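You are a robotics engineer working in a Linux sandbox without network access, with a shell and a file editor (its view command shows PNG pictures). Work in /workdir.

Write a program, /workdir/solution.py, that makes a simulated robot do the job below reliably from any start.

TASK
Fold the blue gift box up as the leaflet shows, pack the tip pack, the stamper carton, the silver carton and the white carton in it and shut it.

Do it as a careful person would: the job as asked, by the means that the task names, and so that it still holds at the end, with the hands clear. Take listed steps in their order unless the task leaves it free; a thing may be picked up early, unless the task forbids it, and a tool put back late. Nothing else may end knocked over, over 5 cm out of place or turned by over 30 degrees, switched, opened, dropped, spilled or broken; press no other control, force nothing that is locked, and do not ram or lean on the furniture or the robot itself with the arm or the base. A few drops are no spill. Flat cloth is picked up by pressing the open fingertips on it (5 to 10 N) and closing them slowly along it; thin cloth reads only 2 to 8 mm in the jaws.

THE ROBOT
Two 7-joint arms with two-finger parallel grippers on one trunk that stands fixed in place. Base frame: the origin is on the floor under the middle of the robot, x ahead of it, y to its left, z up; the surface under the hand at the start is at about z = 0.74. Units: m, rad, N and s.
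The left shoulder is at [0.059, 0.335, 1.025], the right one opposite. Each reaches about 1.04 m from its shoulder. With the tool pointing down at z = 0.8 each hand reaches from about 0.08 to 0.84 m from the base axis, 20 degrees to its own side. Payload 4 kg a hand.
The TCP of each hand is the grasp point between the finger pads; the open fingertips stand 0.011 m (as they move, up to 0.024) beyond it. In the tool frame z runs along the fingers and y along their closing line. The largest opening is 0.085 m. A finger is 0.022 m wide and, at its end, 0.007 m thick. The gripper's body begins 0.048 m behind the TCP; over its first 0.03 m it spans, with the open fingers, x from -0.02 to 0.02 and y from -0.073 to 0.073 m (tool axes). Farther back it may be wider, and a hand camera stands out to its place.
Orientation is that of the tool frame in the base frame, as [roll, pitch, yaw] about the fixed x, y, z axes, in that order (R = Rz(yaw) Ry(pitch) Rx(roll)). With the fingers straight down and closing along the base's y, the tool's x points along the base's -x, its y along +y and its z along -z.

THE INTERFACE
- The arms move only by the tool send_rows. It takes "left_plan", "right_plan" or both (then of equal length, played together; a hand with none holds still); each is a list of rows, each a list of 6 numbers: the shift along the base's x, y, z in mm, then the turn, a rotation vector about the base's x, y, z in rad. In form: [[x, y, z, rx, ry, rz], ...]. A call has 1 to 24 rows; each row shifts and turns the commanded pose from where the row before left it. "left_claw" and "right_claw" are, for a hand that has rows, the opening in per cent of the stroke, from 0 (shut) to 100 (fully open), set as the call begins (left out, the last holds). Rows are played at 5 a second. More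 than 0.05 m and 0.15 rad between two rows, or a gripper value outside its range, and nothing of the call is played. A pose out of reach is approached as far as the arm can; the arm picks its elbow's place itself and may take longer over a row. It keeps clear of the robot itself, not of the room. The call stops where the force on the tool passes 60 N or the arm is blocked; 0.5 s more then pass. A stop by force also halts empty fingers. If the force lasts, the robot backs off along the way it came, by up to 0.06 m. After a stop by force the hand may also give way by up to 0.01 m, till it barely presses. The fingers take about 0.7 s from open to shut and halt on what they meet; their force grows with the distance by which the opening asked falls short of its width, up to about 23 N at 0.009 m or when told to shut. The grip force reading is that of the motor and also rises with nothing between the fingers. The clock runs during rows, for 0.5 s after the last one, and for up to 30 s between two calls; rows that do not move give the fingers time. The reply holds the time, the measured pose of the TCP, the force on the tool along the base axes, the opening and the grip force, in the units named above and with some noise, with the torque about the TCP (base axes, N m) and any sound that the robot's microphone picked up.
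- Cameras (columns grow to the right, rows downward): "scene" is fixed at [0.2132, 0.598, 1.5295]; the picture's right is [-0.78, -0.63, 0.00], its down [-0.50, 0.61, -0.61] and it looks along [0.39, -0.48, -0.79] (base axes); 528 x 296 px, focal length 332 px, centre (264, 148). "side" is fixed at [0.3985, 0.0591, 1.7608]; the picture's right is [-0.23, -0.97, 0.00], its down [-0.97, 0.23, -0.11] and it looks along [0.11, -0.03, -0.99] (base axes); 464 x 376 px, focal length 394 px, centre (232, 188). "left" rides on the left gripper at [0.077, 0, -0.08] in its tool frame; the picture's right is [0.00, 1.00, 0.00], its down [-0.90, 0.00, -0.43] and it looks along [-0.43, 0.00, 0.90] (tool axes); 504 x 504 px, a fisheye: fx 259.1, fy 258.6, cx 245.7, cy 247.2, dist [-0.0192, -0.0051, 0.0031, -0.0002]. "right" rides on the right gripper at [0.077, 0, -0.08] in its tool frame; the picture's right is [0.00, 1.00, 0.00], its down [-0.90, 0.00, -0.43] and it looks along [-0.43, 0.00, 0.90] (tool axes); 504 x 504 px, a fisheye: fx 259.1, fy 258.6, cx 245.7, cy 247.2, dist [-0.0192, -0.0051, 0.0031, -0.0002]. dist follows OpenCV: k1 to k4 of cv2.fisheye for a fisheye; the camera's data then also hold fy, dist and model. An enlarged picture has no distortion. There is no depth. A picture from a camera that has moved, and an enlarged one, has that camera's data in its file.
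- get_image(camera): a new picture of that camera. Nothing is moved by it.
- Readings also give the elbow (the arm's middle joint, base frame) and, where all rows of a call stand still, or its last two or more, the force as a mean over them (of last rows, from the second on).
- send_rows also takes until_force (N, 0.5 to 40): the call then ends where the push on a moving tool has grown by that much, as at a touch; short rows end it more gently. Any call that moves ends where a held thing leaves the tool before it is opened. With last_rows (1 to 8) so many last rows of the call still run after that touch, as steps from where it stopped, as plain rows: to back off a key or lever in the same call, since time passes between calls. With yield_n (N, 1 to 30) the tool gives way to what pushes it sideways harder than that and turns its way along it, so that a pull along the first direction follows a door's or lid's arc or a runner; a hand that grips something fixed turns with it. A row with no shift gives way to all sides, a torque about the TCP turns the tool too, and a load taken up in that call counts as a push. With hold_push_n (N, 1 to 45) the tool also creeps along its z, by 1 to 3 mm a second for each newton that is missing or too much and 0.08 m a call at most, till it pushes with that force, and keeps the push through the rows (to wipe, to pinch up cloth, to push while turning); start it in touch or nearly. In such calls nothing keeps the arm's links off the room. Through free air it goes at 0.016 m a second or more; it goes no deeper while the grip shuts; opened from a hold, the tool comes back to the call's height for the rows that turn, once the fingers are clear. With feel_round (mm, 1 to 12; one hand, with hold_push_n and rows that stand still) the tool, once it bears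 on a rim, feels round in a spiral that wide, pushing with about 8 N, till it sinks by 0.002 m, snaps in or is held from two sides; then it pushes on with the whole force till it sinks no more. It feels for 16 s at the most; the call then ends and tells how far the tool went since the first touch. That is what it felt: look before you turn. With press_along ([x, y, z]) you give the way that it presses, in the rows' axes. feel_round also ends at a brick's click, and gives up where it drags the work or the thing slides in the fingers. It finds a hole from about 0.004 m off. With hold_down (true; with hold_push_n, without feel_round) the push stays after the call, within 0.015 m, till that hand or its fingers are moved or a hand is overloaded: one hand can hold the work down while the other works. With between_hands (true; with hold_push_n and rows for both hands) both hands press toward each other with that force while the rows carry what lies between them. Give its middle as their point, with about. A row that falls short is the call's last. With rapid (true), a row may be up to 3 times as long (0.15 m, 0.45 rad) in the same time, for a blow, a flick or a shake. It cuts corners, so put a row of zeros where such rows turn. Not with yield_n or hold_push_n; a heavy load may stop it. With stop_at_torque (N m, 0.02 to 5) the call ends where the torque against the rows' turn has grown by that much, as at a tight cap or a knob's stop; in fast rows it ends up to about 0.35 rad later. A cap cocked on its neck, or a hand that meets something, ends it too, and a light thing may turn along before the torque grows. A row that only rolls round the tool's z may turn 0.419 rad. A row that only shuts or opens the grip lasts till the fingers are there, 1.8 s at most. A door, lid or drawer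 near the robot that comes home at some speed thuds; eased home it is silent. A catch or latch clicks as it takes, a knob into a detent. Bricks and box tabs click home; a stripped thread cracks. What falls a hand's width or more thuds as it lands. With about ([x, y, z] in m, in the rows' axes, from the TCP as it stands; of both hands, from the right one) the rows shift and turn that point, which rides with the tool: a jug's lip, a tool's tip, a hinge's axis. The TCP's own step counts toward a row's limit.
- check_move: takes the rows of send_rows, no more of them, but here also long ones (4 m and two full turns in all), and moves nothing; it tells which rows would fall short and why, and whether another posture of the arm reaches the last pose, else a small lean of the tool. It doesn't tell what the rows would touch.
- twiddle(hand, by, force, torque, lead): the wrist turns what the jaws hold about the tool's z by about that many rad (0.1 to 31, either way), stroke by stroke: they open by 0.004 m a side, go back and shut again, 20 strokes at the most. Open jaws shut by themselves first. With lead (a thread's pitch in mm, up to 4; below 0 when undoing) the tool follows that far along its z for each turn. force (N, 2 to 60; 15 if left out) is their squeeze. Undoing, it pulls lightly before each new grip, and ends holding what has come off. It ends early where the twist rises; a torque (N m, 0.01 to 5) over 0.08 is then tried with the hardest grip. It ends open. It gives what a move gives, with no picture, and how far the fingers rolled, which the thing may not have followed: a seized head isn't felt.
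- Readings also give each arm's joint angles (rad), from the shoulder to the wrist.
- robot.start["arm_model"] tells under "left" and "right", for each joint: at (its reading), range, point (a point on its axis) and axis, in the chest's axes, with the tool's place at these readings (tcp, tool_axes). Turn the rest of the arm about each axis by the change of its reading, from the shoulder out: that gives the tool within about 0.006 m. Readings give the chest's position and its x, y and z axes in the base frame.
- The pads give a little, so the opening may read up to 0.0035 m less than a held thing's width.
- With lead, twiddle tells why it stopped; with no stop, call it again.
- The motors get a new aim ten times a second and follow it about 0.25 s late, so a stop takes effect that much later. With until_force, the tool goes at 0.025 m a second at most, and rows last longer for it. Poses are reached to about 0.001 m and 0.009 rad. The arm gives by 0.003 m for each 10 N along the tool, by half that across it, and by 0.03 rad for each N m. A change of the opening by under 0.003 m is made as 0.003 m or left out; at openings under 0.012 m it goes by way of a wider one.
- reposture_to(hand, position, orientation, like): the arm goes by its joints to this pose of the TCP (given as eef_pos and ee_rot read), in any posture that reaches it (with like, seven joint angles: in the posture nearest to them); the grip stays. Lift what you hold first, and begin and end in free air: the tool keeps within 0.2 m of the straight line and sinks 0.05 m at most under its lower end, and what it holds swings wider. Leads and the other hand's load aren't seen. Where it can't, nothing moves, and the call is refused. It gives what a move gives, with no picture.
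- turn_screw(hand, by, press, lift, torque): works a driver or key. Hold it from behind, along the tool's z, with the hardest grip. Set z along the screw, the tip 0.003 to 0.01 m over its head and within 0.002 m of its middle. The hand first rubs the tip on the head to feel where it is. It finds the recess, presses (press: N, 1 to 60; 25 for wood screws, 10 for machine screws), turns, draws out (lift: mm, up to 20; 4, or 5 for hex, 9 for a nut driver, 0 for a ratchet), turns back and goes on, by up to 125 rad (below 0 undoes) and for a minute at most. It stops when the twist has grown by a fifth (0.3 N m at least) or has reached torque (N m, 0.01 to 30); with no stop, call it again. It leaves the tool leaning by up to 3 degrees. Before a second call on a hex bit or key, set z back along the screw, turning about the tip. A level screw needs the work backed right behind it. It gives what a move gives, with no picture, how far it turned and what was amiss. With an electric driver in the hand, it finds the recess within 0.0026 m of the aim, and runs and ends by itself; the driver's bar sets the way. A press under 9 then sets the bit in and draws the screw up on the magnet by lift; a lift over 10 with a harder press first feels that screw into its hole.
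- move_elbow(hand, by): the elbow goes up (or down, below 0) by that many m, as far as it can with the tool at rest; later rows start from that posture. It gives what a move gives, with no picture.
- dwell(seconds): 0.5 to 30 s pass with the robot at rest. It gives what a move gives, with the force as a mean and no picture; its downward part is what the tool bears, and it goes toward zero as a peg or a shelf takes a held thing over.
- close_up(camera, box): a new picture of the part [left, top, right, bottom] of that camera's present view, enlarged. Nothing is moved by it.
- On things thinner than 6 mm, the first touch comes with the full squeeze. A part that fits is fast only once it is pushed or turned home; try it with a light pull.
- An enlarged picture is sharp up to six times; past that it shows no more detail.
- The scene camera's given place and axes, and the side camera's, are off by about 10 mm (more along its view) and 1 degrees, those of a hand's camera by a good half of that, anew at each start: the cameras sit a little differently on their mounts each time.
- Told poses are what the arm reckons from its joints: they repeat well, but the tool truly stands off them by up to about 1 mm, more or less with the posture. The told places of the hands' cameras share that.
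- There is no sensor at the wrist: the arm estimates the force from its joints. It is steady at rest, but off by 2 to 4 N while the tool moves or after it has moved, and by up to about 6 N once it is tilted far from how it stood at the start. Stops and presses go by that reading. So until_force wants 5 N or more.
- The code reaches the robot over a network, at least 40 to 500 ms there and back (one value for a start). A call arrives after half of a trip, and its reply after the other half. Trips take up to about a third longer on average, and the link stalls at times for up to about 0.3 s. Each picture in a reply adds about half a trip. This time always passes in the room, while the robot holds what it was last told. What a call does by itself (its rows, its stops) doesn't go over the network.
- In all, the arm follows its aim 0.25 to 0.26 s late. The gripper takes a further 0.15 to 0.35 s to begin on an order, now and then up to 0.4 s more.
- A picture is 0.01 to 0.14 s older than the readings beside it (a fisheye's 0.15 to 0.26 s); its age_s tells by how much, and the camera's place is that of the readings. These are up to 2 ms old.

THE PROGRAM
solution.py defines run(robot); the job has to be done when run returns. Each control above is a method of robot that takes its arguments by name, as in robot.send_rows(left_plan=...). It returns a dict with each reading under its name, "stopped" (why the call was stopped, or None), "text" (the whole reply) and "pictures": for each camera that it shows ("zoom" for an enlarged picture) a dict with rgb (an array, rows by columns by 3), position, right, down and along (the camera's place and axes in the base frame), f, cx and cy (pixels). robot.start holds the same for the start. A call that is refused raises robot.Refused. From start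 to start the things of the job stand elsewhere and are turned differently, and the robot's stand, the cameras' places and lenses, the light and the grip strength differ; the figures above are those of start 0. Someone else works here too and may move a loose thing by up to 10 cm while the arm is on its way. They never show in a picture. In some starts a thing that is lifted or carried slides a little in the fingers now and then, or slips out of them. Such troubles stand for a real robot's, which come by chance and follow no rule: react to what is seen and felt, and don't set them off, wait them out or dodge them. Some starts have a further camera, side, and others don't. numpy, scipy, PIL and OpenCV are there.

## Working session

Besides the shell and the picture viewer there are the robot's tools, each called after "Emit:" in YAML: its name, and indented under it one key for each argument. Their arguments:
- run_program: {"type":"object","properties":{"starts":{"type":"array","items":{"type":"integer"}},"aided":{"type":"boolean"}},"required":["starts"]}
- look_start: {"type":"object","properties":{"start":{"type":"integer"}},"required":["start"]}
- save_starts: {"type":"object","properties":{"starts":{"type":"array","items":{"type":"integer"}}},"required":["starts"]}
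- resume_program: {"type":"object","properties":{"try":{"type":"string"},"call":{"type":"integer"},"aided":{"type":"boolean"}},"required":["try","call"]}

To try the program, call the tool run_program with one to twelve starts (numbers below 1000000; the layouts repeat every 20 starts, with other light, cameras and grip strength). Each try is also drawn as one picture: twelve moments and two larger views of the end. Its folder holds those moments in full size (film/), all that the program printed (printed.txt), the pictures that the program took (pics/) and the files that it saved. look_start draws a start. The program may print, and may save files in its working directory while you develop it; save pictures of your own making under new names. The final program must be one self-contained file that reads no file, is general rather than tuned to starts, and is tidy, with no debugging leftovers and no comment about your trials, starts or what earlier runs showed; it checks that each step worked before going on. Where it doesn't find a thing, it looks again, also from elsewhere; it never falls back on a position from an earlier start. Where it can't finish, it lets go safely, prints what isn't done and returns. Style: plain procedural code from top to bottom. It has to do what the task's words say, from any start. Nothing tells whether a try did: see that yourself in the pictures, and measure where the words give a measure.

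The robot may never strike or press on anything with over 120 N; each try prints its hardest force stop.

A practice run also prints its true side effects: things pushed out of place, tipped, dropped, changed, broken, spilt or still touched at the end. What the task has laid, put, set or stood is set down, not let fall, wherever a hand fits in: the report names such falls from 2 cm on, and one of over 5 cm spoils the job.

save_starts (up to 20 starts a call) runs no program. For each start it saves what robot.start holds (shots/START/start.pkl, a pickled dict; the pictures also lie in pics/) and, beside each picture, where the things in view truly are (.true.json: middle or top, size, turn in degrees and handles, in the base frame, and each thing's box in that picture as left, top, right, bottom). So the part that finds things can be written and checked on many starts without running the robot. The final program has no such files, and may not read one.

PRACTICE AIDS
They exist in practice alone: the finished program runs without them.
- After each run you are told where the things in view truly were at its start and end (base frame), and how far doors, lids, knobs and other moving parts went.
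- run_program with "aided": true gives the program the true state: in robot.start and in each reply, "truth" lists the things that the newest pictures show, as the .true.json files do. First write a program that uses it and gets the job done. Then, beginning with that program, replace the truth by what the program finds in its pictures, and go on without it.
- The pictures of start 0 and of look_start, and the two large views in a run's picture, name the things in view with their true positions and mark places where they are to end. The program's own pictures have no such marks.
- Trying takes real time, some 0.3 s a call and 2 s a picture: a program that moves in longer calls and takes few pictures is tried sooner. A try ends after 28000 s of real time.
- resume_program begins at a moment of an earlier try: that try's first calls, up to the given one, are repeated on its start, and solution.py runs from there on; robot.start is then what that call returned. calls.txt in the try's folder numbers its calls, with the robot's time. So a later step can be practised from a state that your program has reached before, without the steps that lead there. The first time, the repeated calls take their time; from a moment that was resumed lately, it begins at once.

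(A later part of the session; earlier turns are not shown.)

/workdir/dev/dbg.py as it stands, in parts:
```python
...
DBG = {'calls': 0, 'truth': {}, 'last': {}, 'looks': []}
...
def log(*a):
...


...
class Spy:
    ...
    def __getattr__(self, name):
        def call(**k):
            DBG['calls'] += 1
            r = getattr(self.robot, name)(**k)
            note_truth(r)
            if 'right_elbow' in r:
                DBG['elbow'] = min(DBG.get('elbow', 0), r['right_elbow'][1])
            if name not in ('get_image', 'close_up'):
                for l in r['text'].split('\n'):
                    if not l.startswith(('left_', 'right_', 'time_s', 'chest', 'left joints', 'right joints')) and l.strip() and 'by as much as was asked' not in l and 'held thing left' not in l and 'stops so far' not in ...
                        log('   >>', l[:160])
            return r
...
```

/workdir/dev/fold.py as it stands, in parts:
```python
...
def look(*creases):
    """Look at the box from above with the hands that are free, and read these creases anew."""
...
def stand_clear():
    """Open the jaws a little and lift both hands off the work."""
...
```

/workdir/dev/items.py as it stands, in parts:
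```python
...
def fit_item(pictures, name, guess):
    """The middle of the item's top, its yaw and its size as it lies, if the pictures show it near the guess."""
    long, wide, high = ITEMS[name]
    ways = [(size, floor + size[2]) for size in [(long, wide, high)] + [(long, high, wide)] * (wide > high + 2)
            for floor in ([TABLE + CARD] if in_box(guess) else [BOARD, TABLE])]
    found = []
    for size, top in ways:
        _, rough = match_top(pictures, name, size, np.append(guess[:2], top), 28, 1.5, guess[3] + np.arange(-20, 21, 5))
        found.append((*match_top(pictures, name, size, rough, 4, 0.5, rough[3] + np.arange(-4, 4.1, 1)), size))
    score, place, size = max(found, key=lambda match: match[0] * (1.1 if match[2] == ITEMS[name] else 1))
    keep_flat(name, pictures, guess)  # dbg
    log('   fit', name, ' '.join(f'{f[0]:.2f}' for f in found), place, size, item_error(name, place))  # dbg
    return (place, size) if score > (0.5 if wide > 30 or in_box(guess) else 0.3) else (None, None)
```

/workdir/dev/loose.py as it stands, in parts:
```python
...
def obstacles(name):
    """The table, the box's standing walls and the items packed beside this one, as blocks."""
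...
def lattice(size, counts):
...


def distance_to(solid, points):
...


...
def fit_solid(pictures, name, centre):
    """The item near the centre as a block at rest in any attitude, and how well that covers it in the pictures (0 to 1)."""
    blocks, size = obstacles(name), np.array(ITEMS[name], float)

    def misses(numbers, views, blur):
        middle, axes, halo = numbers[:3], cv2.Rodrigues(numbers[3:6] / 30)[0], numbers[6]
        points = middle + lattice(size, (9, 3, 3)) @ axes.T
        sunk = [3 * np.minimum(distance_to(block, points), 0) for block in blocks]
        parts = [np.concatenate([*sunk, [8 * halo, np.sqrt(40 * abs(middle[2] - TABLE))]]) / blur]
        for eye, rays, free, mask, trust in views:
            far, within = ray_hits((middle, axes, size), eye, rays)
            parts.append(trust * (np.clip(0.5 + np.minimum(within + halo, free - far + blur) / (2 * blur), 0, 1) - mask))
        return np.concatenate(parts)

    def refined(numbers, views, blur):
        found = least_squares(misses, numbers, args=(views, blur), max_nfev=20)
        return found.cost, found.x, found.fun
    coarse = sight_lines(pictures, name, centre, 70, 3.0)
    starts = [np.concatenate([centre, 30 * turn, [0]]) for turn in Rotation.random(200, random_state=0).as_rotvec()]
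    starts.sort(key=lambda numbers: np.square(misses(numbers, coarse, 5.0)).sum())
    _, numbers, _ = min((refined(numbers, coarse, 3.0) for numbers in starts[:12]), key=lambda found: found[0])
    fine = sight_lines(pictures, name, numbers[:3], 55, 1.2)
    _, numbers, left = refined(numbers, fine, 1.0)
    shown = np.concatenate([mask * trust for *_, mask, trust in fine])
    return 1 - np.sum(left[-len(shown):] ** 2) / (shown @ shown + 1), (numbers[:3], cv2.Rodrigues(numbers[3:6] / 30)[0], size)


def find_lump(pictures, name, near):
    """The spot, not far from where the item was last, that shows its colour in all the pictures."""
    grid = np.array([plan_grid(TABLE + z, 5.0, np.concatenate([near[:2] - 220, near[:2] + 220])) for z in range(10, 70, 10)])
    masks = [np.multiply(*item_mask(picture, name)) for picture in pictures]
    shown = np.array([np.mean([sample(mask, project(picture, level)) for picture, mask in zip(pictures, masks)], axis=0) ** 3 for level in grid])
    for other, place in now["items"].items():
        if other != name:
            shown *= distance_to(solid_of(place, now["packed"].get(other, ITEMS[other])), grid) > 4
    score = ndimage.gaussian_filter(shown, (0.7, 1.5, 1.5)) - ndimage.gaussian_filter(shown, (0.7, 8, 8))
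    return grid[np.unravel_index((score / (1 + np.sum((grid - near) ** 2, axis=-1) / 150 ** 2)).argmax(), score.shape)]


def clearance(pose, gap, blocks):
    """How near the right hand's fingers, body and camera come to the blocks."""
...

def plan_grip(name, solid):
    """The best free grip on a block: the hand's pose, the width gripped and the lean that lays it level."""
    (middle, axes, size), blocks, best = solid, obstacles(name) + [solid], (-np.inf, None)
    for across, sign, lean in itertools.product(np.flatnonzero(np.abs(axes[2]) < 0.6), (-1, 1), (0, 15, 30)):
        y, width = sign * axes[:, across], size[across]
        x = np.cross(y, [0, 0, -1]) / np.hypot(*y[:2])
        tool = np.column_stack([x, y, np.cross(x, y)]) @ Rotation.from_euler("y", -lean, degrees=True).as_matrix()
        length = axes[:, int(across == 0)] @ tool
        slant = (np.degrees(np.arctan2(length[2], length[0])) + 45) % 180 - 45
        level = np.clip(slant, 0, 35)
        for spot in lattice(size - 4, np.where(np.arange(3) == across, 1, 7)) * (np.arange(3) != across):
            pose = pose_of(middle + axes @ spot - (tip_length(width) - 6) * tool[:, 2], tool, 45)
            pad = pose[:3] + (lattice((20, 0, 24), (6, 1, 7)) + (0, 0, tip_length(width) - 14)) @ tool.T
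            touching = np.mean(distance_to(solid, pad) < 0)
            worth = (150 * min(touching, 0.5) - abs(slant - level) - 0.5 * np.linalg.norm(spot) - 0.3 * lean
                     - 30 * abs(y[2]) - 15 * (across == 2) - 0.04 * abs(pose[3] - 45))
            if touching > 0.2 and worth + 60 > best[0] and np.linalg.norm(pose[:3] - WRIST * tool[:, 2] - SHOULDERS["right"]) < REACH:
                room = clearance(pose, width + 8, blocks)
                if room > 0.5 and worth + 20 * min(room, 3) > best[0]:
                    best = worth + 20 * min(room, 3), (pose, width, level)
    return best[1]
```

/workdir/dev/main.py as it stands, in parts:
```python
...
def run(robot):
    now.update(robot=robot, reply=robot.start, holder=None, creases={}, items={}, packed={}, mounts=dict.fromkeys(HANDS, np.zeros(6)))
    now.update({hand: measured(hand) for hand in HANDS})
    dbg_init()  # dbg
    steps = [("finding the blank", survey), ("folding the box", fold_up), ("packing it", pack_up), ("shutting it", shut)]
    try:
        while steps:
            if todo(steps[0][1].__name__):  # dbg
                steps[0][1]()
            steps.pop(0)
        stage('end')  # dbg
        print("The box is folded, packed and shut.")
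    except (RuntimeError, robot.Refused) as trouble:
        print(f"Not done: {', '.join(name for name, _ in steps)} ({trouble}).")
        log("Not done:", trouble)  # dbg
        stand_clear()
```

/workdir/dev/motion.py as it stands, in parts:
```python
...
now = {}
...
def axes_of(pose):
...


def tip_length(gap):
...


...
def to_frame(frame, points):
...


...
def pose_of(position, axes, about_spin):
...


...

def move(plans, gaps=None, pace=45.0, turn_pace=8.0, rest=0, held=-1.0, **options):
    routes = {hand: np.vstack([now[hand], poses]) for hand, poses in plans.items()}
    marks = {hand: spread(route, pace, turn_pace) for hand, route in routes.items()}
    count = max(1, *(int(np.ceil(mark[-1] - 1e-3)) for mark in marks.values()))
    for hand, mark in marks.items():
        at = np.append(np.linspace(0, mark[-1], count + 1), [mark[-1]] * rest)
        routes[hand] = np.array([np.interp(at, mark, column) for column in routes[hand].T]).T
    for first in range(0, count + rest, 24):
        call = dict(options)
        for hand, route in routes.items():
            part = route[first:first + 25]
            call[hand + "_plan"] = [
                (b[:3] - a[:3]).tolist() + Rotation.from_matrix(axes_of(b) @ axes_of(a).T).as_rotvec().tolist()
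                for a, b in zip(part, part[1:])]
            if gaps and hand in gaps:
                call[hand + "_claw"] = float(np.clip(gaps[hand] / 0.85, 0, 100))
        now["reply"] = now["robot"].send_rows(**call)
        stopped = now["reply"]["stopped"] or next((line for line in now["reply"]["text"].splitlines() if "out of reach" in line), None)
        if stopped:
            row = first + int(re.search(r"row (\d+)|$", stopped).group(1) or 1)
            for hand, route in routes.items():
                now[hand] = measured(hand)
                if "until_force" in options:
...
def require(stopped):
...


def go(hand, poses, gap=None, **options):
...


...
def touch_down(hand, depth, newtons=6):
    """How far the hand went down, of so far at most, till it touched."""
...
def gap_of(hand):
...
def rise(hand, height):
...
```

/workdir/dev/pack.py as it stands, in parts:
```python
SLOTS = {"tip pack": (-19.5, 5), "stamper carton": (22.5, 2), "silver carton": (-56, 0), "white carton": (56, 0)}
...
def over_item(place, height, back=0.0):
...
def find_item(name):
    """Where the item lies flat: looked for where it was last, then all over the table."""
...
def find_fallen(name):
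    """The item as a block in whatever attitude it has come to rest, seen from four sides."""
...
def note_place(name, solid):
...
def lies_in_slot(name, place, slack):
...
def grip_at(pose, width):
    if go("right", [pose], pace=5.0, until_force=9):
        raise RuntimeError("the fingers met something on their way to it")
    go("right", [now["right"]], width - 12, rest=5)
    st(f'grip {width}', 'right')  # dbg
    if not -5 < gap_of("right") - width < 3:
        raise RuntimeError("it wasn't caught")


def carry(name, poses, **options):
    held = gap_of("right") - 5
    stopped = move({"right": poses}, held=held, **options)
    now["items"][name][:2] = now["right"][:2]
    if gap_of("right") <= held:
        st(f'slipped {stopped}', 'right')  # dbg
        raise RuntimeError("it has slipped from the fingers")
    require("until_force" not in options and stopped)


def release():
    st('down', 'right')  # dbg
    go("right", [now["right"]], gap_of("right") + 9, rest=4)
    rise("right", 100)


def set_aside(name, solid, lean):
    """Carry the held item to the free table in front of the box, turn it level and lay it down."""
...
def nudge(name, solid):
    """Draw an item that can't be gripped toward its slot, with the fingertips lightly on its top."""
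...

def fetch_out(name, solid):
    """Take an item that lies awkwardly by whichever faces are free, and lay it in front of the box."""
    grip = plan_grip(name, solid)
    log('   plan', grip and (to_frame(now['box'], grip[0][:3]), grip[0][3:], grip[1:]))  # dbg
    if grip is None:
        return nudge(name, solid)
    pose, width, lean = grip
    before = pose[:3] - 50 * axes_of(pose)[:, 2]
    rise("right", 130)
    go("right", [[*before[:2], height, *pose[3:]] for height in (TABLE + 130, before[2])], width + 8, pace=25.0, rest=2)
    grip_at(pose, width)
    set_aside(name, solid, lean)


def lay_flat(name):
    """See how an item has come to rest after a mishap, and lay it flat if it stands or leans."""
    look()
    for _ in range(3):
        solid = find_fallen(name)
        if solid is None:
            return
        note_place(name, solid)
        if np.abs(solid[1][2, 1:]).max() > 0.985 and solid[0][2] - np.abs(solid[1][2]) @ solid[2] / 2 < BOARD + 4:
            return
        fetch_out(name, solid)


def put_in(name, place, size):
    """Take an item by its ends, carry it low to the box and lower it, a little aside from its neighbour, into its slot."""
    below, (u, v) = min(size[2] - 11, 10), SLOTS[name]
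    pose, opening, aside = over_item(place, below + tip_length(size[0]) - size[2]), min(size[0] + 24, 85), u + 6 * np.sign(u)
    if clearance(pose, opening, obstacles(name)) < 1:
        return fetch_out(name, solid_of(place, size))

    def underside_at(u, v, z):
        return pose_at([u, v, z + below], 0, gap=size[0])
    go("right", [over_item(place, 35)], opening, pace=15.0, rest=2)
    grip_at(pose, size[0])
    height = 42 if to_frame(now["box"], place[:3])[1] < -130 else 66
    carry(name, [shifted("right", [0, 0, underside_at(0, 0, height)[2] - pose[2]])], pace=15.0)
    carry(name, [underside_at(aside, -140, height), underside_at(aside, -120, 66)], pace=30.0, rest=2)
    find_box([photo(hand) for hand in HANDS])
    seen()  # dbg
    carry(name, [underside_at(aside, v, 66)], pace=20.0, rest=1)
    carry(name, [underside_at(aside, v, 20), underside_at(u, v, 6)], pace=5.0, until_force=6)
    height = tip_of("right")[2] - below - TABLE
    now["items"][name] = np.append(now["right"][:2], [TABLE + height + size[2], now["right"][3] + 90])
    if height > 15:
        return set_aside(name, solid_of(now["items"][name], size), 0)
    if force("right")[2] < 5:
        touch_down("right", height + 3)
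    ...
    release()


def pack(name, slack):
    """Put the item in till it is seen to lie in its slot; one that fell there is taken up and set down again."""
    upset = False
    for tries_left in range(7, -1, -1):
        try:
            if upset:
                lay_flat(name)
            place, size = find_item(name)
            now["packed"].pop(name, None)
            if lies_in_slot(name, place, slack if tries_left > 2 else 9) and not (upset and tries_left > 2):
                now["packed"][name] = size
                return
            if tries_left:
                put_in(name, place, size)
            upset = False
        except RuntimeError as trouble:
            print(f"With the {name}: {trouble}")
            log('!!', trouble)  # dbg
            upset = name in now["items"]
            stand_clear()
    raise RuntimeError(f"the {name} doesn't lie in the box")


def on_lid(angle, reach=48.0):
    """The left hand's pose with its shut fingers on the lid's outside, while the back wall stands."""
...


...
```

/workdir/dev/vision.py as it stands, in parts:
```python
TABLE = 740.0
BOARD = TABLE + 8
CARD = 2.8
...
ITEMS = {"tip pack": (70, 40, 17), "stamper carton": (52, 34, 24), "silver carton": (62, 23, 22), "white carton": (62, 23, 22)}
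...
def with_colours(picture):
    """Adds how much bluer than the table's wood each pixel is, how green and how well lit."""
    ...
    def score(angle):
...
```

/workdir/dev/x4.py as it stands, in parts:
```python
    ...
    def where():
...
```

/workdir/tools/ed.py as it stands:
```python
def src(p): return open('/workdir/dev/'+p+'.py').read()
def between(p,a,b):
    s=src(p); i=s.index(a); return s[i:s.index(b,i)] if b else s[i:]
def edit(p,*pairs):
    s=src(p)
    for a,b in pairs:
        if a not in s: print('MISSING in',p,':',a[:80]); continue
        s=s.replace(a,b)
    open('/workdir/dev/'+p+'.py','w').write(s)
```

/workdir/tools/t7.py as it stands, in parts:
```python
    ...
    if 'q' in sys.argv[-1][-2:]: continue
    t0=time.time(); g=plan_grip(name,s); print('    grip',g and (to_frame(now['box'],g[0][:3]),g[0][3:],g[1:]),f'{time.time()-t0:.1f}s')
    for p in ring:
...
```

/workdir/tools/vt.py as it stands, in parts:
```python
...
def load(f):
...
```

```bash
cd /workdir; python3 tools/t7.py runs/065_start46/case{0,1,6}.pkl
```

```text
lump [ 0. 10.  6.] runs/065_start46/case0.pkl tip pack 0.96 err [ 0.3 -0.1 -0.8] tilt 57.0 56 inclines [ 57.   -0.5 -32.9] 5.1s
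    grip (array([-23.6, -96.2,  47.4]), array([-101. ,   -5.2,  -29.6]), (np.float64(40.0), np.float64(27.050709017505568))) 0.4s
lump [ 0. 10.  6.] runs/065_start46/case1.pkl tip pack 0.96 err [ 0.7  0.  -0.7] tilt 57.0 56 inclines [ 57.3  -0.6 -32.7] 5.2s
    grip (array([-23.5, -96.5,  47.5]), array([-100.9,   -5. ,  -29.6]), (np.float64(40.0), np.float64(27.284836887103324))) 0.3s
lump [ 0. 10.  6.] runs/065_start46/case6.pkl tip pack 0.96 err [ 0.4  0.1 -0.5] tilt 57.0 56 inclines [57.3  0.6 32.6] 4.4s
    grip (array([-23.8, -97. ,  47.7]), array([-100.9,   -5.1,  -29.6]), (np.float64(40.0), np.float64(27.351140716585604))) 0.4s
```

View /workdir/view/m.png

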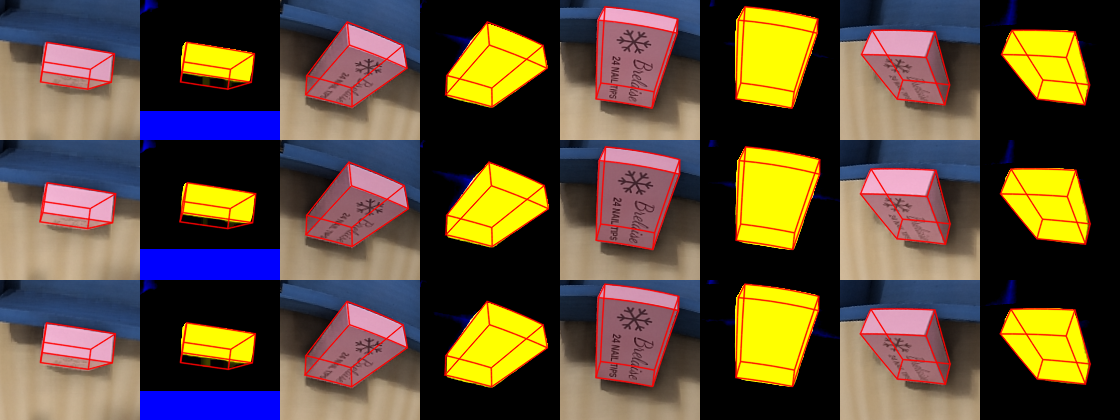

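```bash
cd /workdir; cat > tools/t8.py <<'E'
"""solid fit from disturbed starting points over saved cases"""
import pickle,os
os.environ['OMP_NUM_THREADS']=os.environ['OPENBLAS_NUM_THREADS']='1'
exec(open('/workdir/tools/vt.py').read())
exec(open(os.environ.get('LOOSE','/workdir/dev/loose.py')).read())
cv2.setNumThreads(1)
def one(f):
    c=pickle.load(open(f,'rb')); name=c['name']; now.update(c['now'])
    if isinstance(now['packed'],set): now['packed']={n:ITEMS[n] for n in now['packed']}
    ring=[with_colours(p) for p in c['ring']]; t=c['truth'][name]; tc=1000*np.array(t['centre'])
    out=f"{f[5:]:28s}{name[:6]} t{t['tilt']:3d} z{tc[2]-740:3.0f}"; t0=time.time()
    for k,near in enumerate(([20,-30,-30],[-20,30,30])):
        at=find_lump(ring,name,tc+near)
        if k==0: at[2]=750
        sc,s=fit_solid(ring,name,at)
        tilt=np.degrees(np.arcsin(np.abs(s[1][2]).clip(0,1)))
        out+=f" | {at-tc} {sc:.2f} e{np.linalg.norm(s[0]-tc):4.1f} {tilt.round()}"+(' BAD' if np.linalg.norm(s[0]-tc)>4 else '')
    return out+f' {(time.time()-t0)/2:.0f}s'
if __name__=='__main__':
    from multiprocessing import Pool
    for l in Pool(2).imap(one,sys.argv[1:]): print(l,flush=True)
E
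ls runs/0{59,60,62}_*/case0.pkl runs/064*/case[0-5].pkl runs/065_start40/case[0-7].pkl runs/065_start41/case{0,2,4,5,6,9}.pkl runs/065_start43/case{0,1,3,4}.pkl runs/065_start46/case0.pkl > view/cases.txt; wc -l view/cases.txt; time python3 tools/t8.py $(cat view/cases.txt)
```

```text
28 view/cases.txt
059_start25/case0.pkl       tip pa t 57 z 37 | [  0.   5. -27.] 0.74 e 5.7 [51.  2. 39.] BAD | [-5. -5.  3.] 0.99 e 0.6 [58.  2. 32.] 6s
060_start32/case0.pkl       silver t 90 z 31 | [  0.   0. -21.] 0.18 e18.3 [ 0. 17. 73.] BAD | [ 0.  0. 19.] 0.90 e 1.2 [88.  1.  2.] 6s
062_start23/case0.pkl       stampe t 90 z 29 | [  0.   0. -19.] 0.61 e12.2 [14.  0. 76.] BAD | [ 0.  0. 21.] 0.96 e 1.8 [89.  0.  1.] 6s
064_start25/case0.pkl       tip pa t180 z 11 | [  0. -20.  -1.] 0.97 e 0.5 [ 0.  9. 81.] | [ 0. 10. 19.] 0.98 e 1.5 [ 0.  1. 89.] 5s
064_start25/case1.pkl       stampe t180 z 15 | [  0. -10.  -5.] 0.93 e 1.1 [ 0. 13. 77.] | [ 0.  5. 15.] 0.96 e 2.8 [ 0.  9. 81.] 5s
064_start25/case2.pkl       stampe t180 z 12 | [ 5.  0. -2.] 0.95 e 0.6 [ 0.  1. 89.] | [-5.  0.  8.] 0.95 e 0.6 [ 0.  1. 89.] 4s
064_start25/case3.pkl       stampe t  0 z 15 | [ 0.  5. -5.] 0.91 e 1.1 [ 0. 14. 76.] | [ 0.  5. 15.] 0.94 e 2.9 [ 0. 10. 80.] 4s
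064_start25/case4.pkl       stampe t  0 z 12 | [-5.  0. -2.] 0.90 e 0.8 [ 0.  1. 89.] | [-5.  0.  8.] 0.90 e 0.8 [ 0.  1. 89.] 3s
064_start25/case5.pkl       silver t  0 z 14 | [  0. -10.  -4.] 0.95 e 1.2 [ 0. 86.  4.] | [ 0.  0. 16.] 0.94 e 0.9 [ 0.  3. 87.] 6s
065_start40/case0.pkl       tip pa t180 z 11 | [  0. -20.  -1.] 0.92 e 1.4 [ 0. 11. 79.] | [ -5. -20.   9.] 0.94 e 2.3 [ 1.  0. 89.] 5s
065_start40/case1.pkl       tip pa t180 z  8 | [  0. -20.   2.] 0.99 e 1.5 [ 0.  2. 88.] | [ 0. 10. 22.] 0.99 e 1.6 [ 0.  2. 88.] 5s
065_start40/case2.pkl       tip pa t128 z 36 | [  0.  -5. -26.] 0.79 e 8.0 [41.  1. 49.] BAD | [ 0. -5. 14.] 0.92 e 3.2 [56.  0. 34.] 5s
065_start40/case3.pkl       tip pa t180 z  8 | [  0. -20.   2.] 0.99 e 1.9 [ 0.  0. 89.] | [ 0. 10. 22.] 0.99 e 1.9 [ 0.  1. 89.] 5s
065_start40/case4.pkl       stampe t  0 z 12 | [ 0.  5. -2.] 0.87 e 2.0 [ 1.  4. 86.] | [0. 5. 8.] 0.87 e 2.0 [ 1.  2. 88.] 5s
065_start40/case5.pkl       stampe t 90 z 29 | [  0.   0. -19.] 0.53 e12.1 [12.  2. 77.] BAD | [ 0.  0. 11.] 0.95 e 2.5 [88.  1.  1.] 6s
065_start40/case6.pkl       stampe t180 z 12 | [ 0. -5. -2.] 0.93 e 2.0 [ 1.  1. 89.] | [0. 5. 8.] 0.93 e 2.1 [ 1.  1. 89.] 5s
065_start40/case7.pkl       stampe t 90 z 26 | [  0.   0. -16.] 0.55 e 1.2 [12.  0. 78.] | [ 0.  0. 24.] 0.88 e 1.7 [88.  1.  2.] 5s
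065_start41/case0.pkl       tip pa t 48 z 32 | [ 10.  15. -22.] 0.42 e23.8 [ 4.  7. 82.] BAD | [10. 15. 18.] 0.56 e 9.9 [77.  4. 13.] BAD 6s
065_start41/case2.pkl       tip pa t 56 z 37 | [  0.  -5. -27.] 0.45 e23.9 [ 8.  1. 81.] BAD | [ 0. -5. 23.] 0.99 e 1.2 [55.  1. 35.] 5s
065_start41/case4.pkl       stampe t180 z 12 | [ 0. -5. -2.] 0.94 e 0.8 [ 0.  0. 90.] | [0. 5. 8.] 0.94 e 0.8 [ 0.  0. 90.] 5s
065_start41/case5.pkl       stampe t180 z 15 | [ 0. -5. -5.] 0.95 e 0.4 [ 0. 12. 78.] | [ 0.  5. 15.] 0.97 e 2.5 [ 0.  9. 81.] 5s
065_start41/case6.pkl       silver t 90 z 11 | [10. -5. -1.] 0.90 e 1.3 [ 0.  3. 87.] | [-10.  10.   9.] 0.90 e 1.3 [ 0.  3. 87.] 5s
065_start41/case9.pkl       silver t 90 z 14 | [ 0. -5. -4.] 0.93 e 1.5 [ 0. 15. 75.] | [ 0.  0. 16.] 0.95 e 1.7 [ 0. 83.  7.] 5s
065_start43/case0.pkl       tip pa t  0 z 11 | [  0. -20.  -1.] 0.98 e 1.3 [ 0. 10. 80.] | [ 0. 10. 19.] 0.99 e 1.5 [ 0.  0. 90.] 5s
065_start43/case1.pkl       tip pa t 52 z 33 | [  0.  -5. -23.] 0.98 e 1.3 [51.  1. 39.] | [ 0. 10. 17.] 0.97 e 1.3 [51.  1. 39.] 6s
065_start43/case3.pkl       stampe t  0 z 12 | [ 0.  0. -2.] 0.86 e 0.6 [ 0.  0. 90.] | [0. 5. 8.] 0.86 e 0.6 [ 0.  0. 90.] 4s
065_start43/case4.pkl       stampe t 90 z 26 | [  0.   0. -16.] 0.51 e 1.6 [ 8.  0. 82.] | [ 0.  0. 14.] 0.87 e 1.6 [88.  1.  2.] 6s
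065_start46/case0.pkl       tip pa t 56 z 34 | [  0.  -5. -24.] 0.95 e 0.9 [57.  1. 33.] | [ 0. 10.  6.] 0.96 e 0.9 [57.  1. 33.] 6s
real	2m25.946s
user	4m42.223s
sys	0m1.920s
```

```bash
cd /workdir; cat > /tmp/e.py <<'E'
exec(open('/workdir/tools/ed.py').read())
edit('loose',
("""    starts = [np.concatenate([centre, 30 * turn, [0]]) for turn in Rotation.random(200, random_state=0).as_rotvec()]
""","""    tilts = [(0, 0), (90, 0), (0, 90)] + [tilt for angle in range(-75, 76, 15) if angle for tilt in ((angle, 0), (0, angle), (90, angle))]
    turns = [Rotation.from_euler("xyz", [*tilt, yaw], degrees=True) for tilt in tilts for yaw in range(0, 180, 15)]
    starts = [np.array([*centre[:2], TABLE + floor + np.abs(turn.as_matrix()[2]) @ size / 2, *(30 * turn.as_rotvec()), 0])
              for turn in turns for floor in (CARD, 22)]
"""),
("""    return grid[np.unravel_index((score / (1 + np.sum((grid - near) ** 2, axis=-1) / 150 ** 2)).argmax(), score.shape)]
""","""    peak = grid[np.unravel_index((score / (1 + np.sum((grid - near) ** 2, axis=-1) / 150 ** 2)).argmax(), score.shape)]
    return np.average(grid.reshape(-1, 3), axis=0, weights=((shown ** 2 + 1e-6) * (np.linalg.norm(grid - peak, axis=-1) < 55)).ravel())
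"""))
E
python3 /tmp/e.py; sed -i 's/        if k==0: at\[2\]=750/        if k==0: at+=[6,-6,-8]/' tools/t8.py; time python3 tools/t8.py $(cat view/cases.txt)
```

```text
059_start25/case0.pkl       tip pa t 57 z 37 | [  5.2  -6.4 -13.5] 0.99 e 0.5 [58.  2. 32.] | [-0.8 -1.5 -4.1] 0.99 e 0.5 [58.  2. 32.] 5s
060_start32/case0.pkl       silver t 90 z 31 | [ 6.9 -6.1  0.4] 0.90 e 1.1 [88.  1.  2.] | [ 0.9 -0.1  8.4] 0.90 e 1.1 [88.  1.  2.] 7s
062_start23/case0.pkl       stampe t 90 z 29 | [ 5.6 -5.7 -0.9] 0.96 e 1.8 [89.  0.  1.] | [-0.4  0.3  7.1] 0.96 e 1.8 [89.  0.  1.] 6s
064_start25/case0.pkl       tip pa t180 z 11 | [ 5.7 -7.3  5.1] 0.98 e 1.6 [ 0.  3. 87.] | [-0.2 -0.1 13.3] 0.99 e 1.6 [ 0.  3. 87.] 6s
064_start25/case1.pkl       stampe t180 z 15 | [ 5.5 -6.6  2.7] 0.96 e 2.9 [ 0. 10. 80.] | [-0.5 -0.6 10.7] 0.96 e 2.8 [ 0.  9. 81.] 6s
064_start25/case2.pkl       stampe t180 z 12 | [ 6.1 -5.6  4.2] 0.95 e 0.6 [ 0.  1. 89.] | [ 0.1  0.4 12.2] 0.95 e 0.6 [ 0.  1. 89.] 6s
064_start25/case3.pkl       stampe t  0 z 15 | [ 5.3 -3.2  2.8] 0.93 e 2.8 [ 0. 10. 80.] | [-0.7  2.8 10.8] 0.94 e 2.9 [ 0. 10. 80.] 5s
064_start25/case4.pkl       stampe t  0 z 12 | [ 3.  -6.3  4.2] 0.90 e 0.8 [ 0.  1. 89.] | [-3.  -0.3 12.2] 0.90 e 0.9 [ 0.  2. 88.] 5s
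064_start25/case5.pkl       silver t  0 z 14 | [ 7.7 -6.7  3.7] 0.95 e 0.9 [ 0.  3. 87.] | [ 1.7 -0.7 11.7] 0.95 e 0.9 [ 0.  4. 86.] 6s
065_start40/case0.pkl       tip pa t180 z 11 | [  6.8 -16.8   3.5] 0.94 e 2.3 [ 1.  0. 89.] | [  0.5 -11.   11.9] 0.94 e 2.3 [ 1.  0. 89.] 6s
065_start40/case1.pkl       tip pa t180 z  8 | [ 6.6 -7.3  6.7] 0.99 e 1.6 [ 0.  2. 88.] | [ 0.5 -0.8 15. ] 0.99 e 1.6 [ 0.  2. 88.] 5s
065_start40/case2.pkl       tip pa t128 z 36 | [  6.2  -6.7 -12.5] 0.91 e 2.4 [56.  2. 34.] | [ 0.2 -0.7 -4.5] 0.92 e 3.2 [56.  0. 34.] 7s
065_start40/case3.pkl       tip pa t180 z  8 | [ 6.  -7.2  6.8] 0.99 e 1.9 [ 0.  0. 89.] | [-0.  -0.9 15.1] 0.99 e 1.9 [ 0.  1. 89.] 5s
065_start40/case4.pkl       stampe t  0 z 12 | [ 5.3 -4.1  4.5] 0.87 e 2.0 [ 1.  2. 88.] | [-0.7  1.9 12.5] 0.87 e 1.9 [ 1.  2. 88.] 6s
065_start40/case5.pkl       stampe t 90 z 29 | [ 6.5 -7.4 -1.8] 0.95 e 2.6 [89.  1.  1.] | [ 0.5 -1.4  6.2] 0.95 e 2.5 [89.  1.  1.] 7s
065_start40/case6.pkl       stampe t180 z 12 | [ 5.6 -6.8  4.8] 0.93 e 2.1 [ 1.  1. 89.] | [-0.4 -0.8 12.8] 0.93 e 2.0 [ 1.  1. 89.] 7s
065_start40/case7.pkl       stampe t 90 z 26 | [ 5.  -7.7  4.9] 0.88 e 1.7 [88.  0.  2.] | [-1.  -1.7 12.9] 0.88 e 1.8 [87.  1.  2.] 6s
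065_start41/case0.pkl       tip pa t 48 z 32 | [ 9.   5.2 -5.1] 0.87 e 1.7 [51.  2. 39.] | [ 3.1 11.3  3. ] 0.87 e 1.7 [51.  2. 39.] 6s
065_start41/case2.pkl       tip pa t 56 z 37 | [  6.5  -7.4 -12.2] 0.97 e 3.6 [56.  0. 34.] | [ 0.3 -2.3 -3. ] 0.99 e 1.2 [55.  1. 35.] 5s
065_start41/case4.pkl       stampe t180 z 12 | [ 6.7 -5.1  4.6] 0.94 e 0.9 [ 0.  0. 90.] | [ 0.7  0.9 12.6] 0.94 e 0.8 [ 0.  0. 90.] 6s
065_start41/case5.pkl       stampe t180 z 15 | [ 6.4 -5.4  3.5] 0.97 e 2.5 [ 0.  9. 81.] | [ 0.4  0.7 11.5] 0.97 e 2.5 [ 0.  9. 81.] 6s
065_start41/case6.pkl       silver t 90 z 11 | [ 5.9 -4.   4.2] 0.90 e 1.3 [ 0.  3. 87.] | [-0.1  2.1 12.3] 0.90 e 1.3 [ 0.  4. 86.] 5s
065_start41/case9.pkl       silver t 90 z 14 | [ 7.2 -5.3  4.1] 0.95 e 1.7 [ 0. 83.  7.] | [ 1.2  0.7 12.1] 0.94 e 1.3 [ 0.  7. 83.] 7s
065_start43/case0.pkl       tip pa t  0 z 11 | [ 6.4 -7.3  4.8] 0.99 e 1.5 [ 0.  1. 89.] | [ 0.4 -0.1 13.3] 0.99 e 1.5 [ 0.  1. 89.] 5s
065_start43/case1.pkl       tip pa t 52 z 33 | [ 7.  -3.2 -9.9] 0.97 e 1.3 [51.  1. 39.] | [ 1.   4.  -0.1] 0.97 e 1.3 [51.  1. 39.] 6s
065_start43/case3.pkl       stampe t  0 z 12 | [ 5.3 -6.4  4.4] 0.86 e 0.6 [ 0.  0. 90.] | [-0.7 -0.4 12.4] 0.86 e 0.6 [ 0.  0. 90.] 6s
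065_start43/case4.pkl       stampe t 90 z 26 | [ 5.4 -5.9  2.8] 0.87 e 1.6 [88.  1.  2.] | [-0.6  0.1 10.8] 0.87 e 1.6 [88.  1.  2.] 6s
065_start46/case0.pkl       tip pa t 56 z 34 | [  7.2  -2.  -10.7] 0.95 e 0.9 [57.  1. 33.] | [ 1.2  5.  -0.9] 0.96 e 0.9 [57.  1. 33.] 5s
real	2m46.277s
user	5m21.952s
sys	0m1.407s
```

```bash
cd /workdir; cat > solution.py <<'E'
def run(robot):
    for rows in ([[0,200,-100,0,0,0],[0,0,-50,0.3,0,0]], [[0,400,-100,0,0,0],[500,0,0,0,0,0],[0,0,0,0,0,1.0]], [[0,300,-100,0,0,0],[0,0,0,-1.2,0,0]],[[0,0,0,0,0,2.0],[0,0,0,0,0,2.0]]):
        r = robot.check_move(right_plan=rows)
        print({k: v for k, v in r.items() if k not in ('pictures', 'truth')})
E
```

```text
(no output)
```

Emit:
run_program:
  starts: [0]
  aided: true

```text
start 0: the program ran to its end; ended at 1 s after 4 calls; force stops 0; side effects: none; picture: runs/066_start0/film.png
truly, at the start (base frame, m): blue gift box middle [0.487, 0.173, 0.741], turned -14.0 degrees; tip pack middle [0.653, -0.096, 0.756], turned 130.0 degrees; blue gift box inside top [0.487, 0.174, 0.743], turned -14.0 degrees; stamper carton middle [0.599, -0.146, 0.76], turned 133.0 degrees; silver carton middle [0.55, -0.193, 0.759], turned 131.0 degrees; white carton middle [0.503, -0.237, 0.759], turned 132.0 degrees; blue gift box back wall middle [0.509, 0.261, 0.741], turned to -0.0 degrees (shut 90.0, open 0.0); blue gift box left back ear middle [0.407, 0.286, 0.741], turned to 0.0 degrees (shut 90.0, open 0.0); blue gift box left side middle [0.385, 0.198, 0.741], turned to -0.0 degrees (shut 90.0, open 0.0); blue gift box right back ear middle [0.611, 0.234, 0.741], turned to 0.0 degrees (shut 90.0, open 0.0); blue gift box right side middle [0.59, 0.147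, 0.741], turned to -0.0 degrees (shut 90.0, open 0.0); blue gift box lid middle [0.53, 0.344, 0.741], turned to -0.0 degrees (shut 90.0, open 0.0); blue gift box front wall middle [0.465, 0.084, 0.741], turned to -0.0 degrees (shut 90.0, open 0.0); blue gift box left lid wing middle [0.438, 0.369, 0.741], turned to 0.0 degrees (shut 90.0, open 0.0); blue gift box right lid wing middle [0.622, 0.323, 0.741], turned to 0.0 degrees (shut 90.0, open 0.0); blue gift box wall top middle [0.458, 0.058, 0.741], turned to -0.0 degrees (shut 90.0, open 0.0)
truly, at the end (base frame, m): blue gift box middle [0.487, 0.173, 0.741], turned -14.0 degrees; tip pack middle [0.653, -0.096, 0.756], turned 130.0 degrees; blue gift box inside top [0.487, 0.174, 0.743], turned -14.0 degrees; stamper carton middle [0.599, -0.146, 0.76], turned 133.0 degrees; silver carton middle [0.55, -0.193, 0.759], turned 131.0 degrees; white carton middle [0.503, -0.237, 0.759], turned 132.0 degrees; blue gift box back wall middle [0.509, 0.261, 0.741], turned to -0.0 degrees (shut 90.0, open 0.0); blue gift box left back ear middle [0.407, 0.286, 0.741], turned to 0.0 degrees (shut 90.0, open 0.0); blue gift box left side middle [0.385, 0.198, 0.741], turned to -0.0 degrees (shut 90.0, open 0.0); blue gift box right back ear middle [0.611, 0.234, 0.741], turned to 0.0 degrees (shut 90.0, open 0.0); blue gift box right side middle [0.59, 0.147, 0.741], turned to -0.0 degrees (shut 90.0, open 0.0); blue gift box lid middle [0.53, 0.344, 0.741], turned to -0.0 degrees (shut 90.0, open 0.0); blue gift box front wall middle [0.465, 0.084, 0.741], turned to -0.0 degrees (shut 90.0, open 0.0); blue gift box left lid wing middle [0.438, 0.369, 0.741], turned to 0.0 degrees (shut 90.0, open 0.0); blue gift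 box right lid wing middle [0.622, 0.323, 0.741], turned to 0.0 degrees (shut 90.0, open 0.0); blue gift box wall top middle [0.458, 0.058, 0.741], turned to -0.0 degrees (shut 90.0, open 0.0)
truly, parts that move: blue gift box back wall turns from 90 (shut) to 0 (open) degrees: -0 at the start, -0 to -0 on the way, -0 at the end; blue gift box left back ear turns from 90 (shut) to 0 (open) degrees: 0 at the start, 0 to 0 on the way, 0 at the end; blue gift box left side turns from 90 (shut) to 0 (open) degrees: -0 at the start, -0 to -0 on the way, -0 at the end; blue gift box right back ear turns from 90 (shut) to 0 (open) degrees: 0 at the start, 0 to 0 on the way, 0 at the end; blue gift box right side turns from 90 (shut) to 0 (open) degrees: -0 at the start, -0 to -0 on the way, -0 at the end; blue gift box lid turns from 90 (shut) to 0 (open) degrees: -0 at the start, -0 to -0 on the way, -0 at the end; blue gift box front wall turns from 90 (shut) to 0 (open) degrees: -0 at the start, -0 to -0 on the way, -0 at the end; blue gift box left lid wing turns from 90 (shut) to 0 (open) degrees: 0 at the start, 0 to 0 on the way, 0 at the end
{'stopped': None, 'text': 'every row is in reach', 'every row is in reach': ''}
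{'stopped': None, 'text': 'right hand would fall short: row 2, 3 (row 2: the arm would meet the other arm; short by 0.488 m and 0.0 rad; no clear posture reaches the last pose from here)', 'right hand would fall short': 'row 2, 3 (row 2: the arm would meet the other arm; short by 0.488 m and 0.0 rad; no clear posture reaches the last pose from here)'}
{'stopped': None, 'text': 'right hand would fall short: row 2 (row 2: the arm would meet the other arm; short by 0.0 m and 0.838 rad; no clear posture reaches the last pose from here; it does with the tool turned by [0.0, -0.192, 0.489] rad about the base axes)', 'right hand would fall short': 'row 2 (row 2: the arm would meet the other arm; short by 0.0 m and 0.838 rad; no clear posture reaches the last pose from here; it does with the tool turned by [0.0, -0.192, 0.489] rad about the base axes)'}
{'stopped': None, 'text': 'right hand would fall short: row 1, 2 (row 1: joint 6, 7 at its end (1 is at the shoulder); short by 0.001 m and 0.838 rad; another posture of the arm reaches the last pose)', 'right hand would fall short': 'row 1, 2 (row 1: joint 6, 7 at its end (1 is at the shoulder); short by 0.001 m and 0.838 rad; another posture of the arm reaches the last pose)'}
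```

```bash
cd /workdir; cat > tools/scores.py <<'E'
import re,glob,sys,collections
import numpy as np
d=collections.defaultdict(list)
for f in sorted(glob.glob('/workdir/runs/0[5-9]*/log.txt')+glob.glob('/workdir/runs/1*/log.txt')):
    if int(f.split('/')[3][:3])<int(sys.argv[1]): continue
    for l in open(f):
        m=re.match(r'   fit (\w+) \w+ ([\d. ]+) \[.*err\[\s*(\S+)\s+(\S+)\s*\] z(\S+) (\S+) t(\d+) uv\[\s*(\S+)\s+(\S+)\s+(\S+)\s*\]',l)
        if m:
            sc=max(map(float,m[2].split())); e=np.hypot(float(m[3]),float(m[4])); inb=abs(float(m[8]))<80 and abs(float(m[9]))<62
            d[m[1],'box' if inb else 'out','true' if e<12 and int(m[7])%180<5 else 'side' if e<12 else 'false'].append((sc,e,abs(float(m[6]))))
for k in sorted(d):
    a=np.array(d[k]); print(k,len(a),'score',np.percentile(a[:,0],[0,10,50,100]).round(2),'err',np.percentile(a[:,1],[50,90,100]).round(1),'yaw',np.percentile(a[:,2],[50,90,100]))
E
python3 tools/scores.py 56
```

```text
('silver', 'box', 'false') 12 score [0.16 0.16 0.28 0.29] err [507.1 507.5 507.6] yaw [88. 88. 88.]
('silver', 'box', 'side') 8 score [0.32 0.32 0.33 0.33] err [1.1 1.6 1.7] yaw [0.  0.3 1. ]
('silver', 'box', 'true') 22 score [0.62 0.64 0.7  0.73] err [0.9 1.9 1.9] yaw [0. 1. 1.]
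('silver', 'out', 'false') 6 score [0.16 0.16 0.28 0.29] err [366.1 366.5 366.5] yaw [24.  41.5 42. ]
('silver', 'out', 'side') 5 score [0.29 0.29 0.3  0.3 ] err [0.7 0.9 0.9] yaw [0. 0. 0.]
('silver', 'out', 'true') 16 score [0.43 0.44 0.48 0.51] err [1.3 1.7 1.8] yaw [0. 1. 1.]
('stamper', 'box', 'true') 23 score [0.74 0.74 0.8  0.84] err [2.2 7.  8.1] yaw [5.  5.8 6. ]
('stamper', 'out', 'true') 26 score [0.69 0.79 0.83 0.89] err [1.1 1.6 2. ] yaw [1. 1. 1.]
('tip', 'box', 'false') 8 score [0.21 0.22 0.24 0.24] err [433.8 434.6 434.6] yaw [44.  48.3 49. ]
('tip', 'box', 'side') 11 score [0.39 0.4  0.42 0.45] err [ 9.2 11.2 11.7] yaw [80. 81. 82.]
('tip', 'box', 'true') 25 score [0.54 0.79 0.83 0.87] err [1.1 1.5 2.1] yaw [0. 1. 2.]
('tip', 'out', 'false') 15 score [0.21 0.24 0.24 0.25] err [235.4 240.6 269.6] yaw [ 5.  11.8 25. ]
('tip', 'out', 'side') 20 score [0.33 0.34 0.36 0.44] err [ 7.6 10.6 11.2] yaw [28.5 68.  68. ]
('tip', 'out', 'true') 28 score [0.62 0.68 0.71 0.77] err [1.3 1.9 2.6] yaw [0. 1. 1.]
('white', 'box', 'true') 20 score [0.59 0.6  0.62 0.66] err [1.2 2.  2.4] yaw [0. 1. 1.]
('white', 'out', 'false') 8 score [0.07 0.09 0.27 0.43] err [ 80.7 147.9 246.3] yaw [ 7.  47.3 48. ]
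('white', 'out', 'true') 15 score [0.42 0.42 0.45 0.5 ] err [1.  1.7 1.8] yaw [0. 0. 1.]
```

```bash
cd /workdir; cat > /tmp/e.py <<'E'
exec(open('/workdir/tools/ed.py').read())
edit('motion',
("""def move(plans,""",'''def rows_along(route):
    return [(b[:3] - a[:3]).tolist() + Rotation.from_matrix(axes_of(b) @ axes_of(a).T).as_rotvec().tolist() for a, b in zip(route, route[1:])]


def in_reach(hand, poses):
    rows = rows_along([now[hand], (now[hand] + poses[0]) / 2, *poses])
    return "fall short" not in now["robot"].check_move(**{hand + "_plan": rows})["text"]


def move(plans,'''),
(between('motion',"            part = route[first:first + 25]","            if gaps and"),"""            call[hand + "_plan"] = rows_along(route[first:first + 25])
"""))
edit('loose',(between('loose','def plan_grip(',None),'''def plan_grips(name, solid):
    """The free grips on a block, the best first: the hand's pose, the width gripped and the lean that lays it level."""
    (middle, axes, size), blocks, grips = solid, obstacles(name) + [solid], {}
    for across, sign, lean in itertools.product(np.flatnonzero(np.abs(axes[2]) < 0.6), (-1, 1), (0, 15, 30)):
        y, width = sign * axes[:, across], size[across]
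        x = np.cross(y, [0, 0, -1]) / np.hypot(*y[:2])
        tool = np.column_stack([x, y, np.cross(x, y)]) @ Rotation.from_euler("y", -lean, degrees=True).as_matrix()
        length = axes[:, int(across == 0)] @ tool
        slant = (np.degrees(np.arctan2(length[2], length[0])) + 45) % 180 - 45
        level, free = np.clip(slant, 0, 35), {}
        for spot in lattice(size - 4, np.where(np.arange(3) == across, 1, 7)) * (np.arange(3) != across):
            pose = pose_of(middle + axes @ spot - (tip_length(width) - 6) * tool[:, 2], tool, 45)
            pad = pose[:3] + (lattice((20, 0, 24), (6, 1, 7)) + (0, 0, tip_length(width) - 14)) @ tool.T
            touching, room = np.mean(distance_to(solid, pad) < 0), clearance(pose, width + 8, blocks)
            if touching > 0.2 and room > 0.5:
                free[150 * min(touching, 0.5) + 20 * min(room, 3) - 0.5 * np.linalg.norm(spot)] = pose
        if free:
            awkward = abs(slant - level) + 0.3 * lean + 30 * abs(y[2]) + 15 * (across == 2) + 0.04 * abs(pose[3] - 45)
            grips[max(free) - awkward] = free[max(free)], width, level
    return [grips[worth] for worth in sorted(grips, reverse=True)]
'''))
edit('items',("else 0.3) else","else 0.35) else"))
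edit('pack',
(between('pack','def fetch_out(','def put_in('),'''def fetch_out(name, solid):
    """Take an item that lies awkwardly by whichever faces are free, and lay it in front of the box."""
    rise("right", 130)
    for pose, width, lean in plan_grips(name, solid):
        before = pose[:3] - 50 * axes_of(pose)[:, 2]
        way = [np.array([*before[:2], height, *pose[3:]]) for height in (TABLE + 130, before[2])]
        log('   plan', to_frame(now['box'], pose[:3]), pose[3:], width, lean)  # dbg
        if in_reach("right", way + [pose]):
            go("right", way, width + 8, pace=25.0, rest=2)
            grip_at(pose, width)
            return set_aside(name, solid, lean)
    nudge(name, solid)


def lay_flat(name):
    """See how an item has come to rest after a mishap, lay it flat if it stands or leans, and tell where it lies."""
    look()
    for _ in range(3):
        solid = find_fallen(name)
        if solid is None:
            break
        note_place(name, solid)
        middle, up, size = solid[0], np.abs(solid[1][2]), solid[2]
        if up[0] < 0.15 and up.max() > 0.95 and middle[2] - up @ size / 2 < BOARD + 4:
            now["items"][name][2] = middle[2] + size[up.argmax()] / 2
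            return now["items"][name].copy(), size[[0, 3 - up.argmax(), up.argmax()]]
        fetch_out(name, solid)
    return find_item(name)


'''),
(between('pack','def pack(','def on_lid('),'''def pack(name, slack):
    """Put the item in till it is seen to lie in its slot; one that fell there is taken up and set down again."""
    now["set down"] = True
    for tries_left in range(7, -1, -1):
        try:
            place, size = (lay_flat if name in now["upset"] else find_item)(name)
            now["packed"].pop(name, None)
            if lies_in_slot(name, place, 9) and tries_left < 3 or lies_in_slot(name, place, slack) and now["set down"]:
                now["packed"][name] = size
                return
            if tries_left:
                put_in(name, place, size)
        except RuntimeError as trouble:
            print(f"With the {name}: {trouble}")
            log('!!', trouble)  # dbg
            now["upset"] |= {name} & now["items"].keys()
            stand_clear()
    raise RuntimeError(f"the {name} doesn't lie in the box")


'''),
("""        raise RuntimeError("it wasn't caught")
""","""        raise RuntimeError("it wasn't caught")
    now["set down"] = False
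"""),
("""    require("until_force" not in options and stopped)
""","""    if stopped and "until_force" not in options:
        touch_down("right", now["right"][2] - TABLE)
        require(stopped)
"""),
("""rest=4)
    rise("right", 100)
""","""rest=4)
    now["set down"] = True
    rise("right", 100)
"""),
("""    pose, opening, aside = over_item(place, below + tip_length(size[0]) - size[2]), min(size[0] + 24, 85), u + 6 * np.sign(u)
""","""    pose, opening = over_item(place, below + tip_length(size[0]) - size[2]), min(size[0] + 24, 85)
    aside = u if any(SLOTS[other][0] / u > 1 for other in now["packed"]) else u + 6 * np.sign(u)
"""))
edit('main',("packed={}, ","packed={}, upset=set(), "))
edit('dbg',("name not in ('get_image', 'close_up')","name not in ('get_image', 'close_up', 'check_move')"))
E
python3 /tmp/e.py; sed -i 's/g=plan_grip(name,s)/g=(plan_grips(name,s)+[None])[0]/' tools/t7.py; python3 tools/t7.py runs/065_start40/case7.pkl runs/065_start43/case4.pkl;  sed -i 's/^SEED = .*/SEED = 2/' dev/x5.py; ./mk.py extra=x5 "resume=065_start40:tip pack4.5,065_start41:tip pack4.5,065_start43:tip pack4.5,065_start46:tip pack4.5"
```

```text
lump [-1.  -1.7 12.9] runs/065_start40/case7.pkl stamper carton 0.88 err [-0.3  1.1  1.4] tilt 88.0 90 inclines [-87.4   1.    2.4] 7.7s
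    grip (array([ 27.1, -85.7,  49.8]), array([82.7,  4.9, 29.6]), (np.float64(34.0), np.float64(35.0))) 2.3s
lump [-0.6  0.1 10.8] runs/065_start43/case4.pkl stamper carton 0.87 err [ 0.5 -1.5  0.2] tilt 88.0 90 inclines [-87.8   0.9  -2. ] 5.7s
    grip (array([  29.2, -109.2,   41. ]), array([81.1,  5.5, 29.5]), (np.float64(34.0), np.float64(35.0))) 1.6s
resume 065_start40 call 301 == tip pack4.5 (call 301, 534s) elbow before -0.121
resume 065_start41 call 301 == tip pack4.5 (call 301, 548s) elbow before -0.1309
resume 065_start43 call 301 == tip pack4.5 (call 301, 530s) elbow before -0.1518
resume 065_start46 call 302 == tip pack4.5 (call 302, 585s) elbow before -0.147
1457 lines
```

```bash
cd /workdir; cat > dev/x5.py <<'E'


plain_carry = carry
DROPS = {}


def carry(name, poses, **options):
    """Practice only: lets the item go somewhere on its way."""
    rng = DBG.setdefault('rng', np.random.default_rng(int(now['reply']['time_s'] * 10) + SEED))
    todo = DROPS.setdefault(name, list(rng.choice(['wall', 'wall', 'wall', 'transit', 'transit', 'lower'], rng.integers(1, 3))))
    kind = 'wall' if options.get('rest') == 1 else 'transit' if options.get('rest') == 2 else 'lower' if 'until_force' in options else None
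    if todo and todo[0] == kind:
        todo.pop(0)
        start, end = now['right'].copy(), np.array(poses[0])
        share = rng.uniform(0.05, 0.9); moving = rng.random() < 0.4
        width = gap_of('right')
        at = start + (end - start) * share
        go('right', [at], pace=20.0)
        go('right', [end if moving else at], width + 10, pace=options['pace'], rest=4)
        log(f'   DROP {name} {kind} {share:.2f} moving={moving}')
        now['items'][name][:2] = now['right'][:2]
        raise RuntimeError('it has slipped from the fingers')
    return plain_carry(name, poses, **options)


SEED = 2
E
./mk.py extra=x5
```

```text
1459 lines
```

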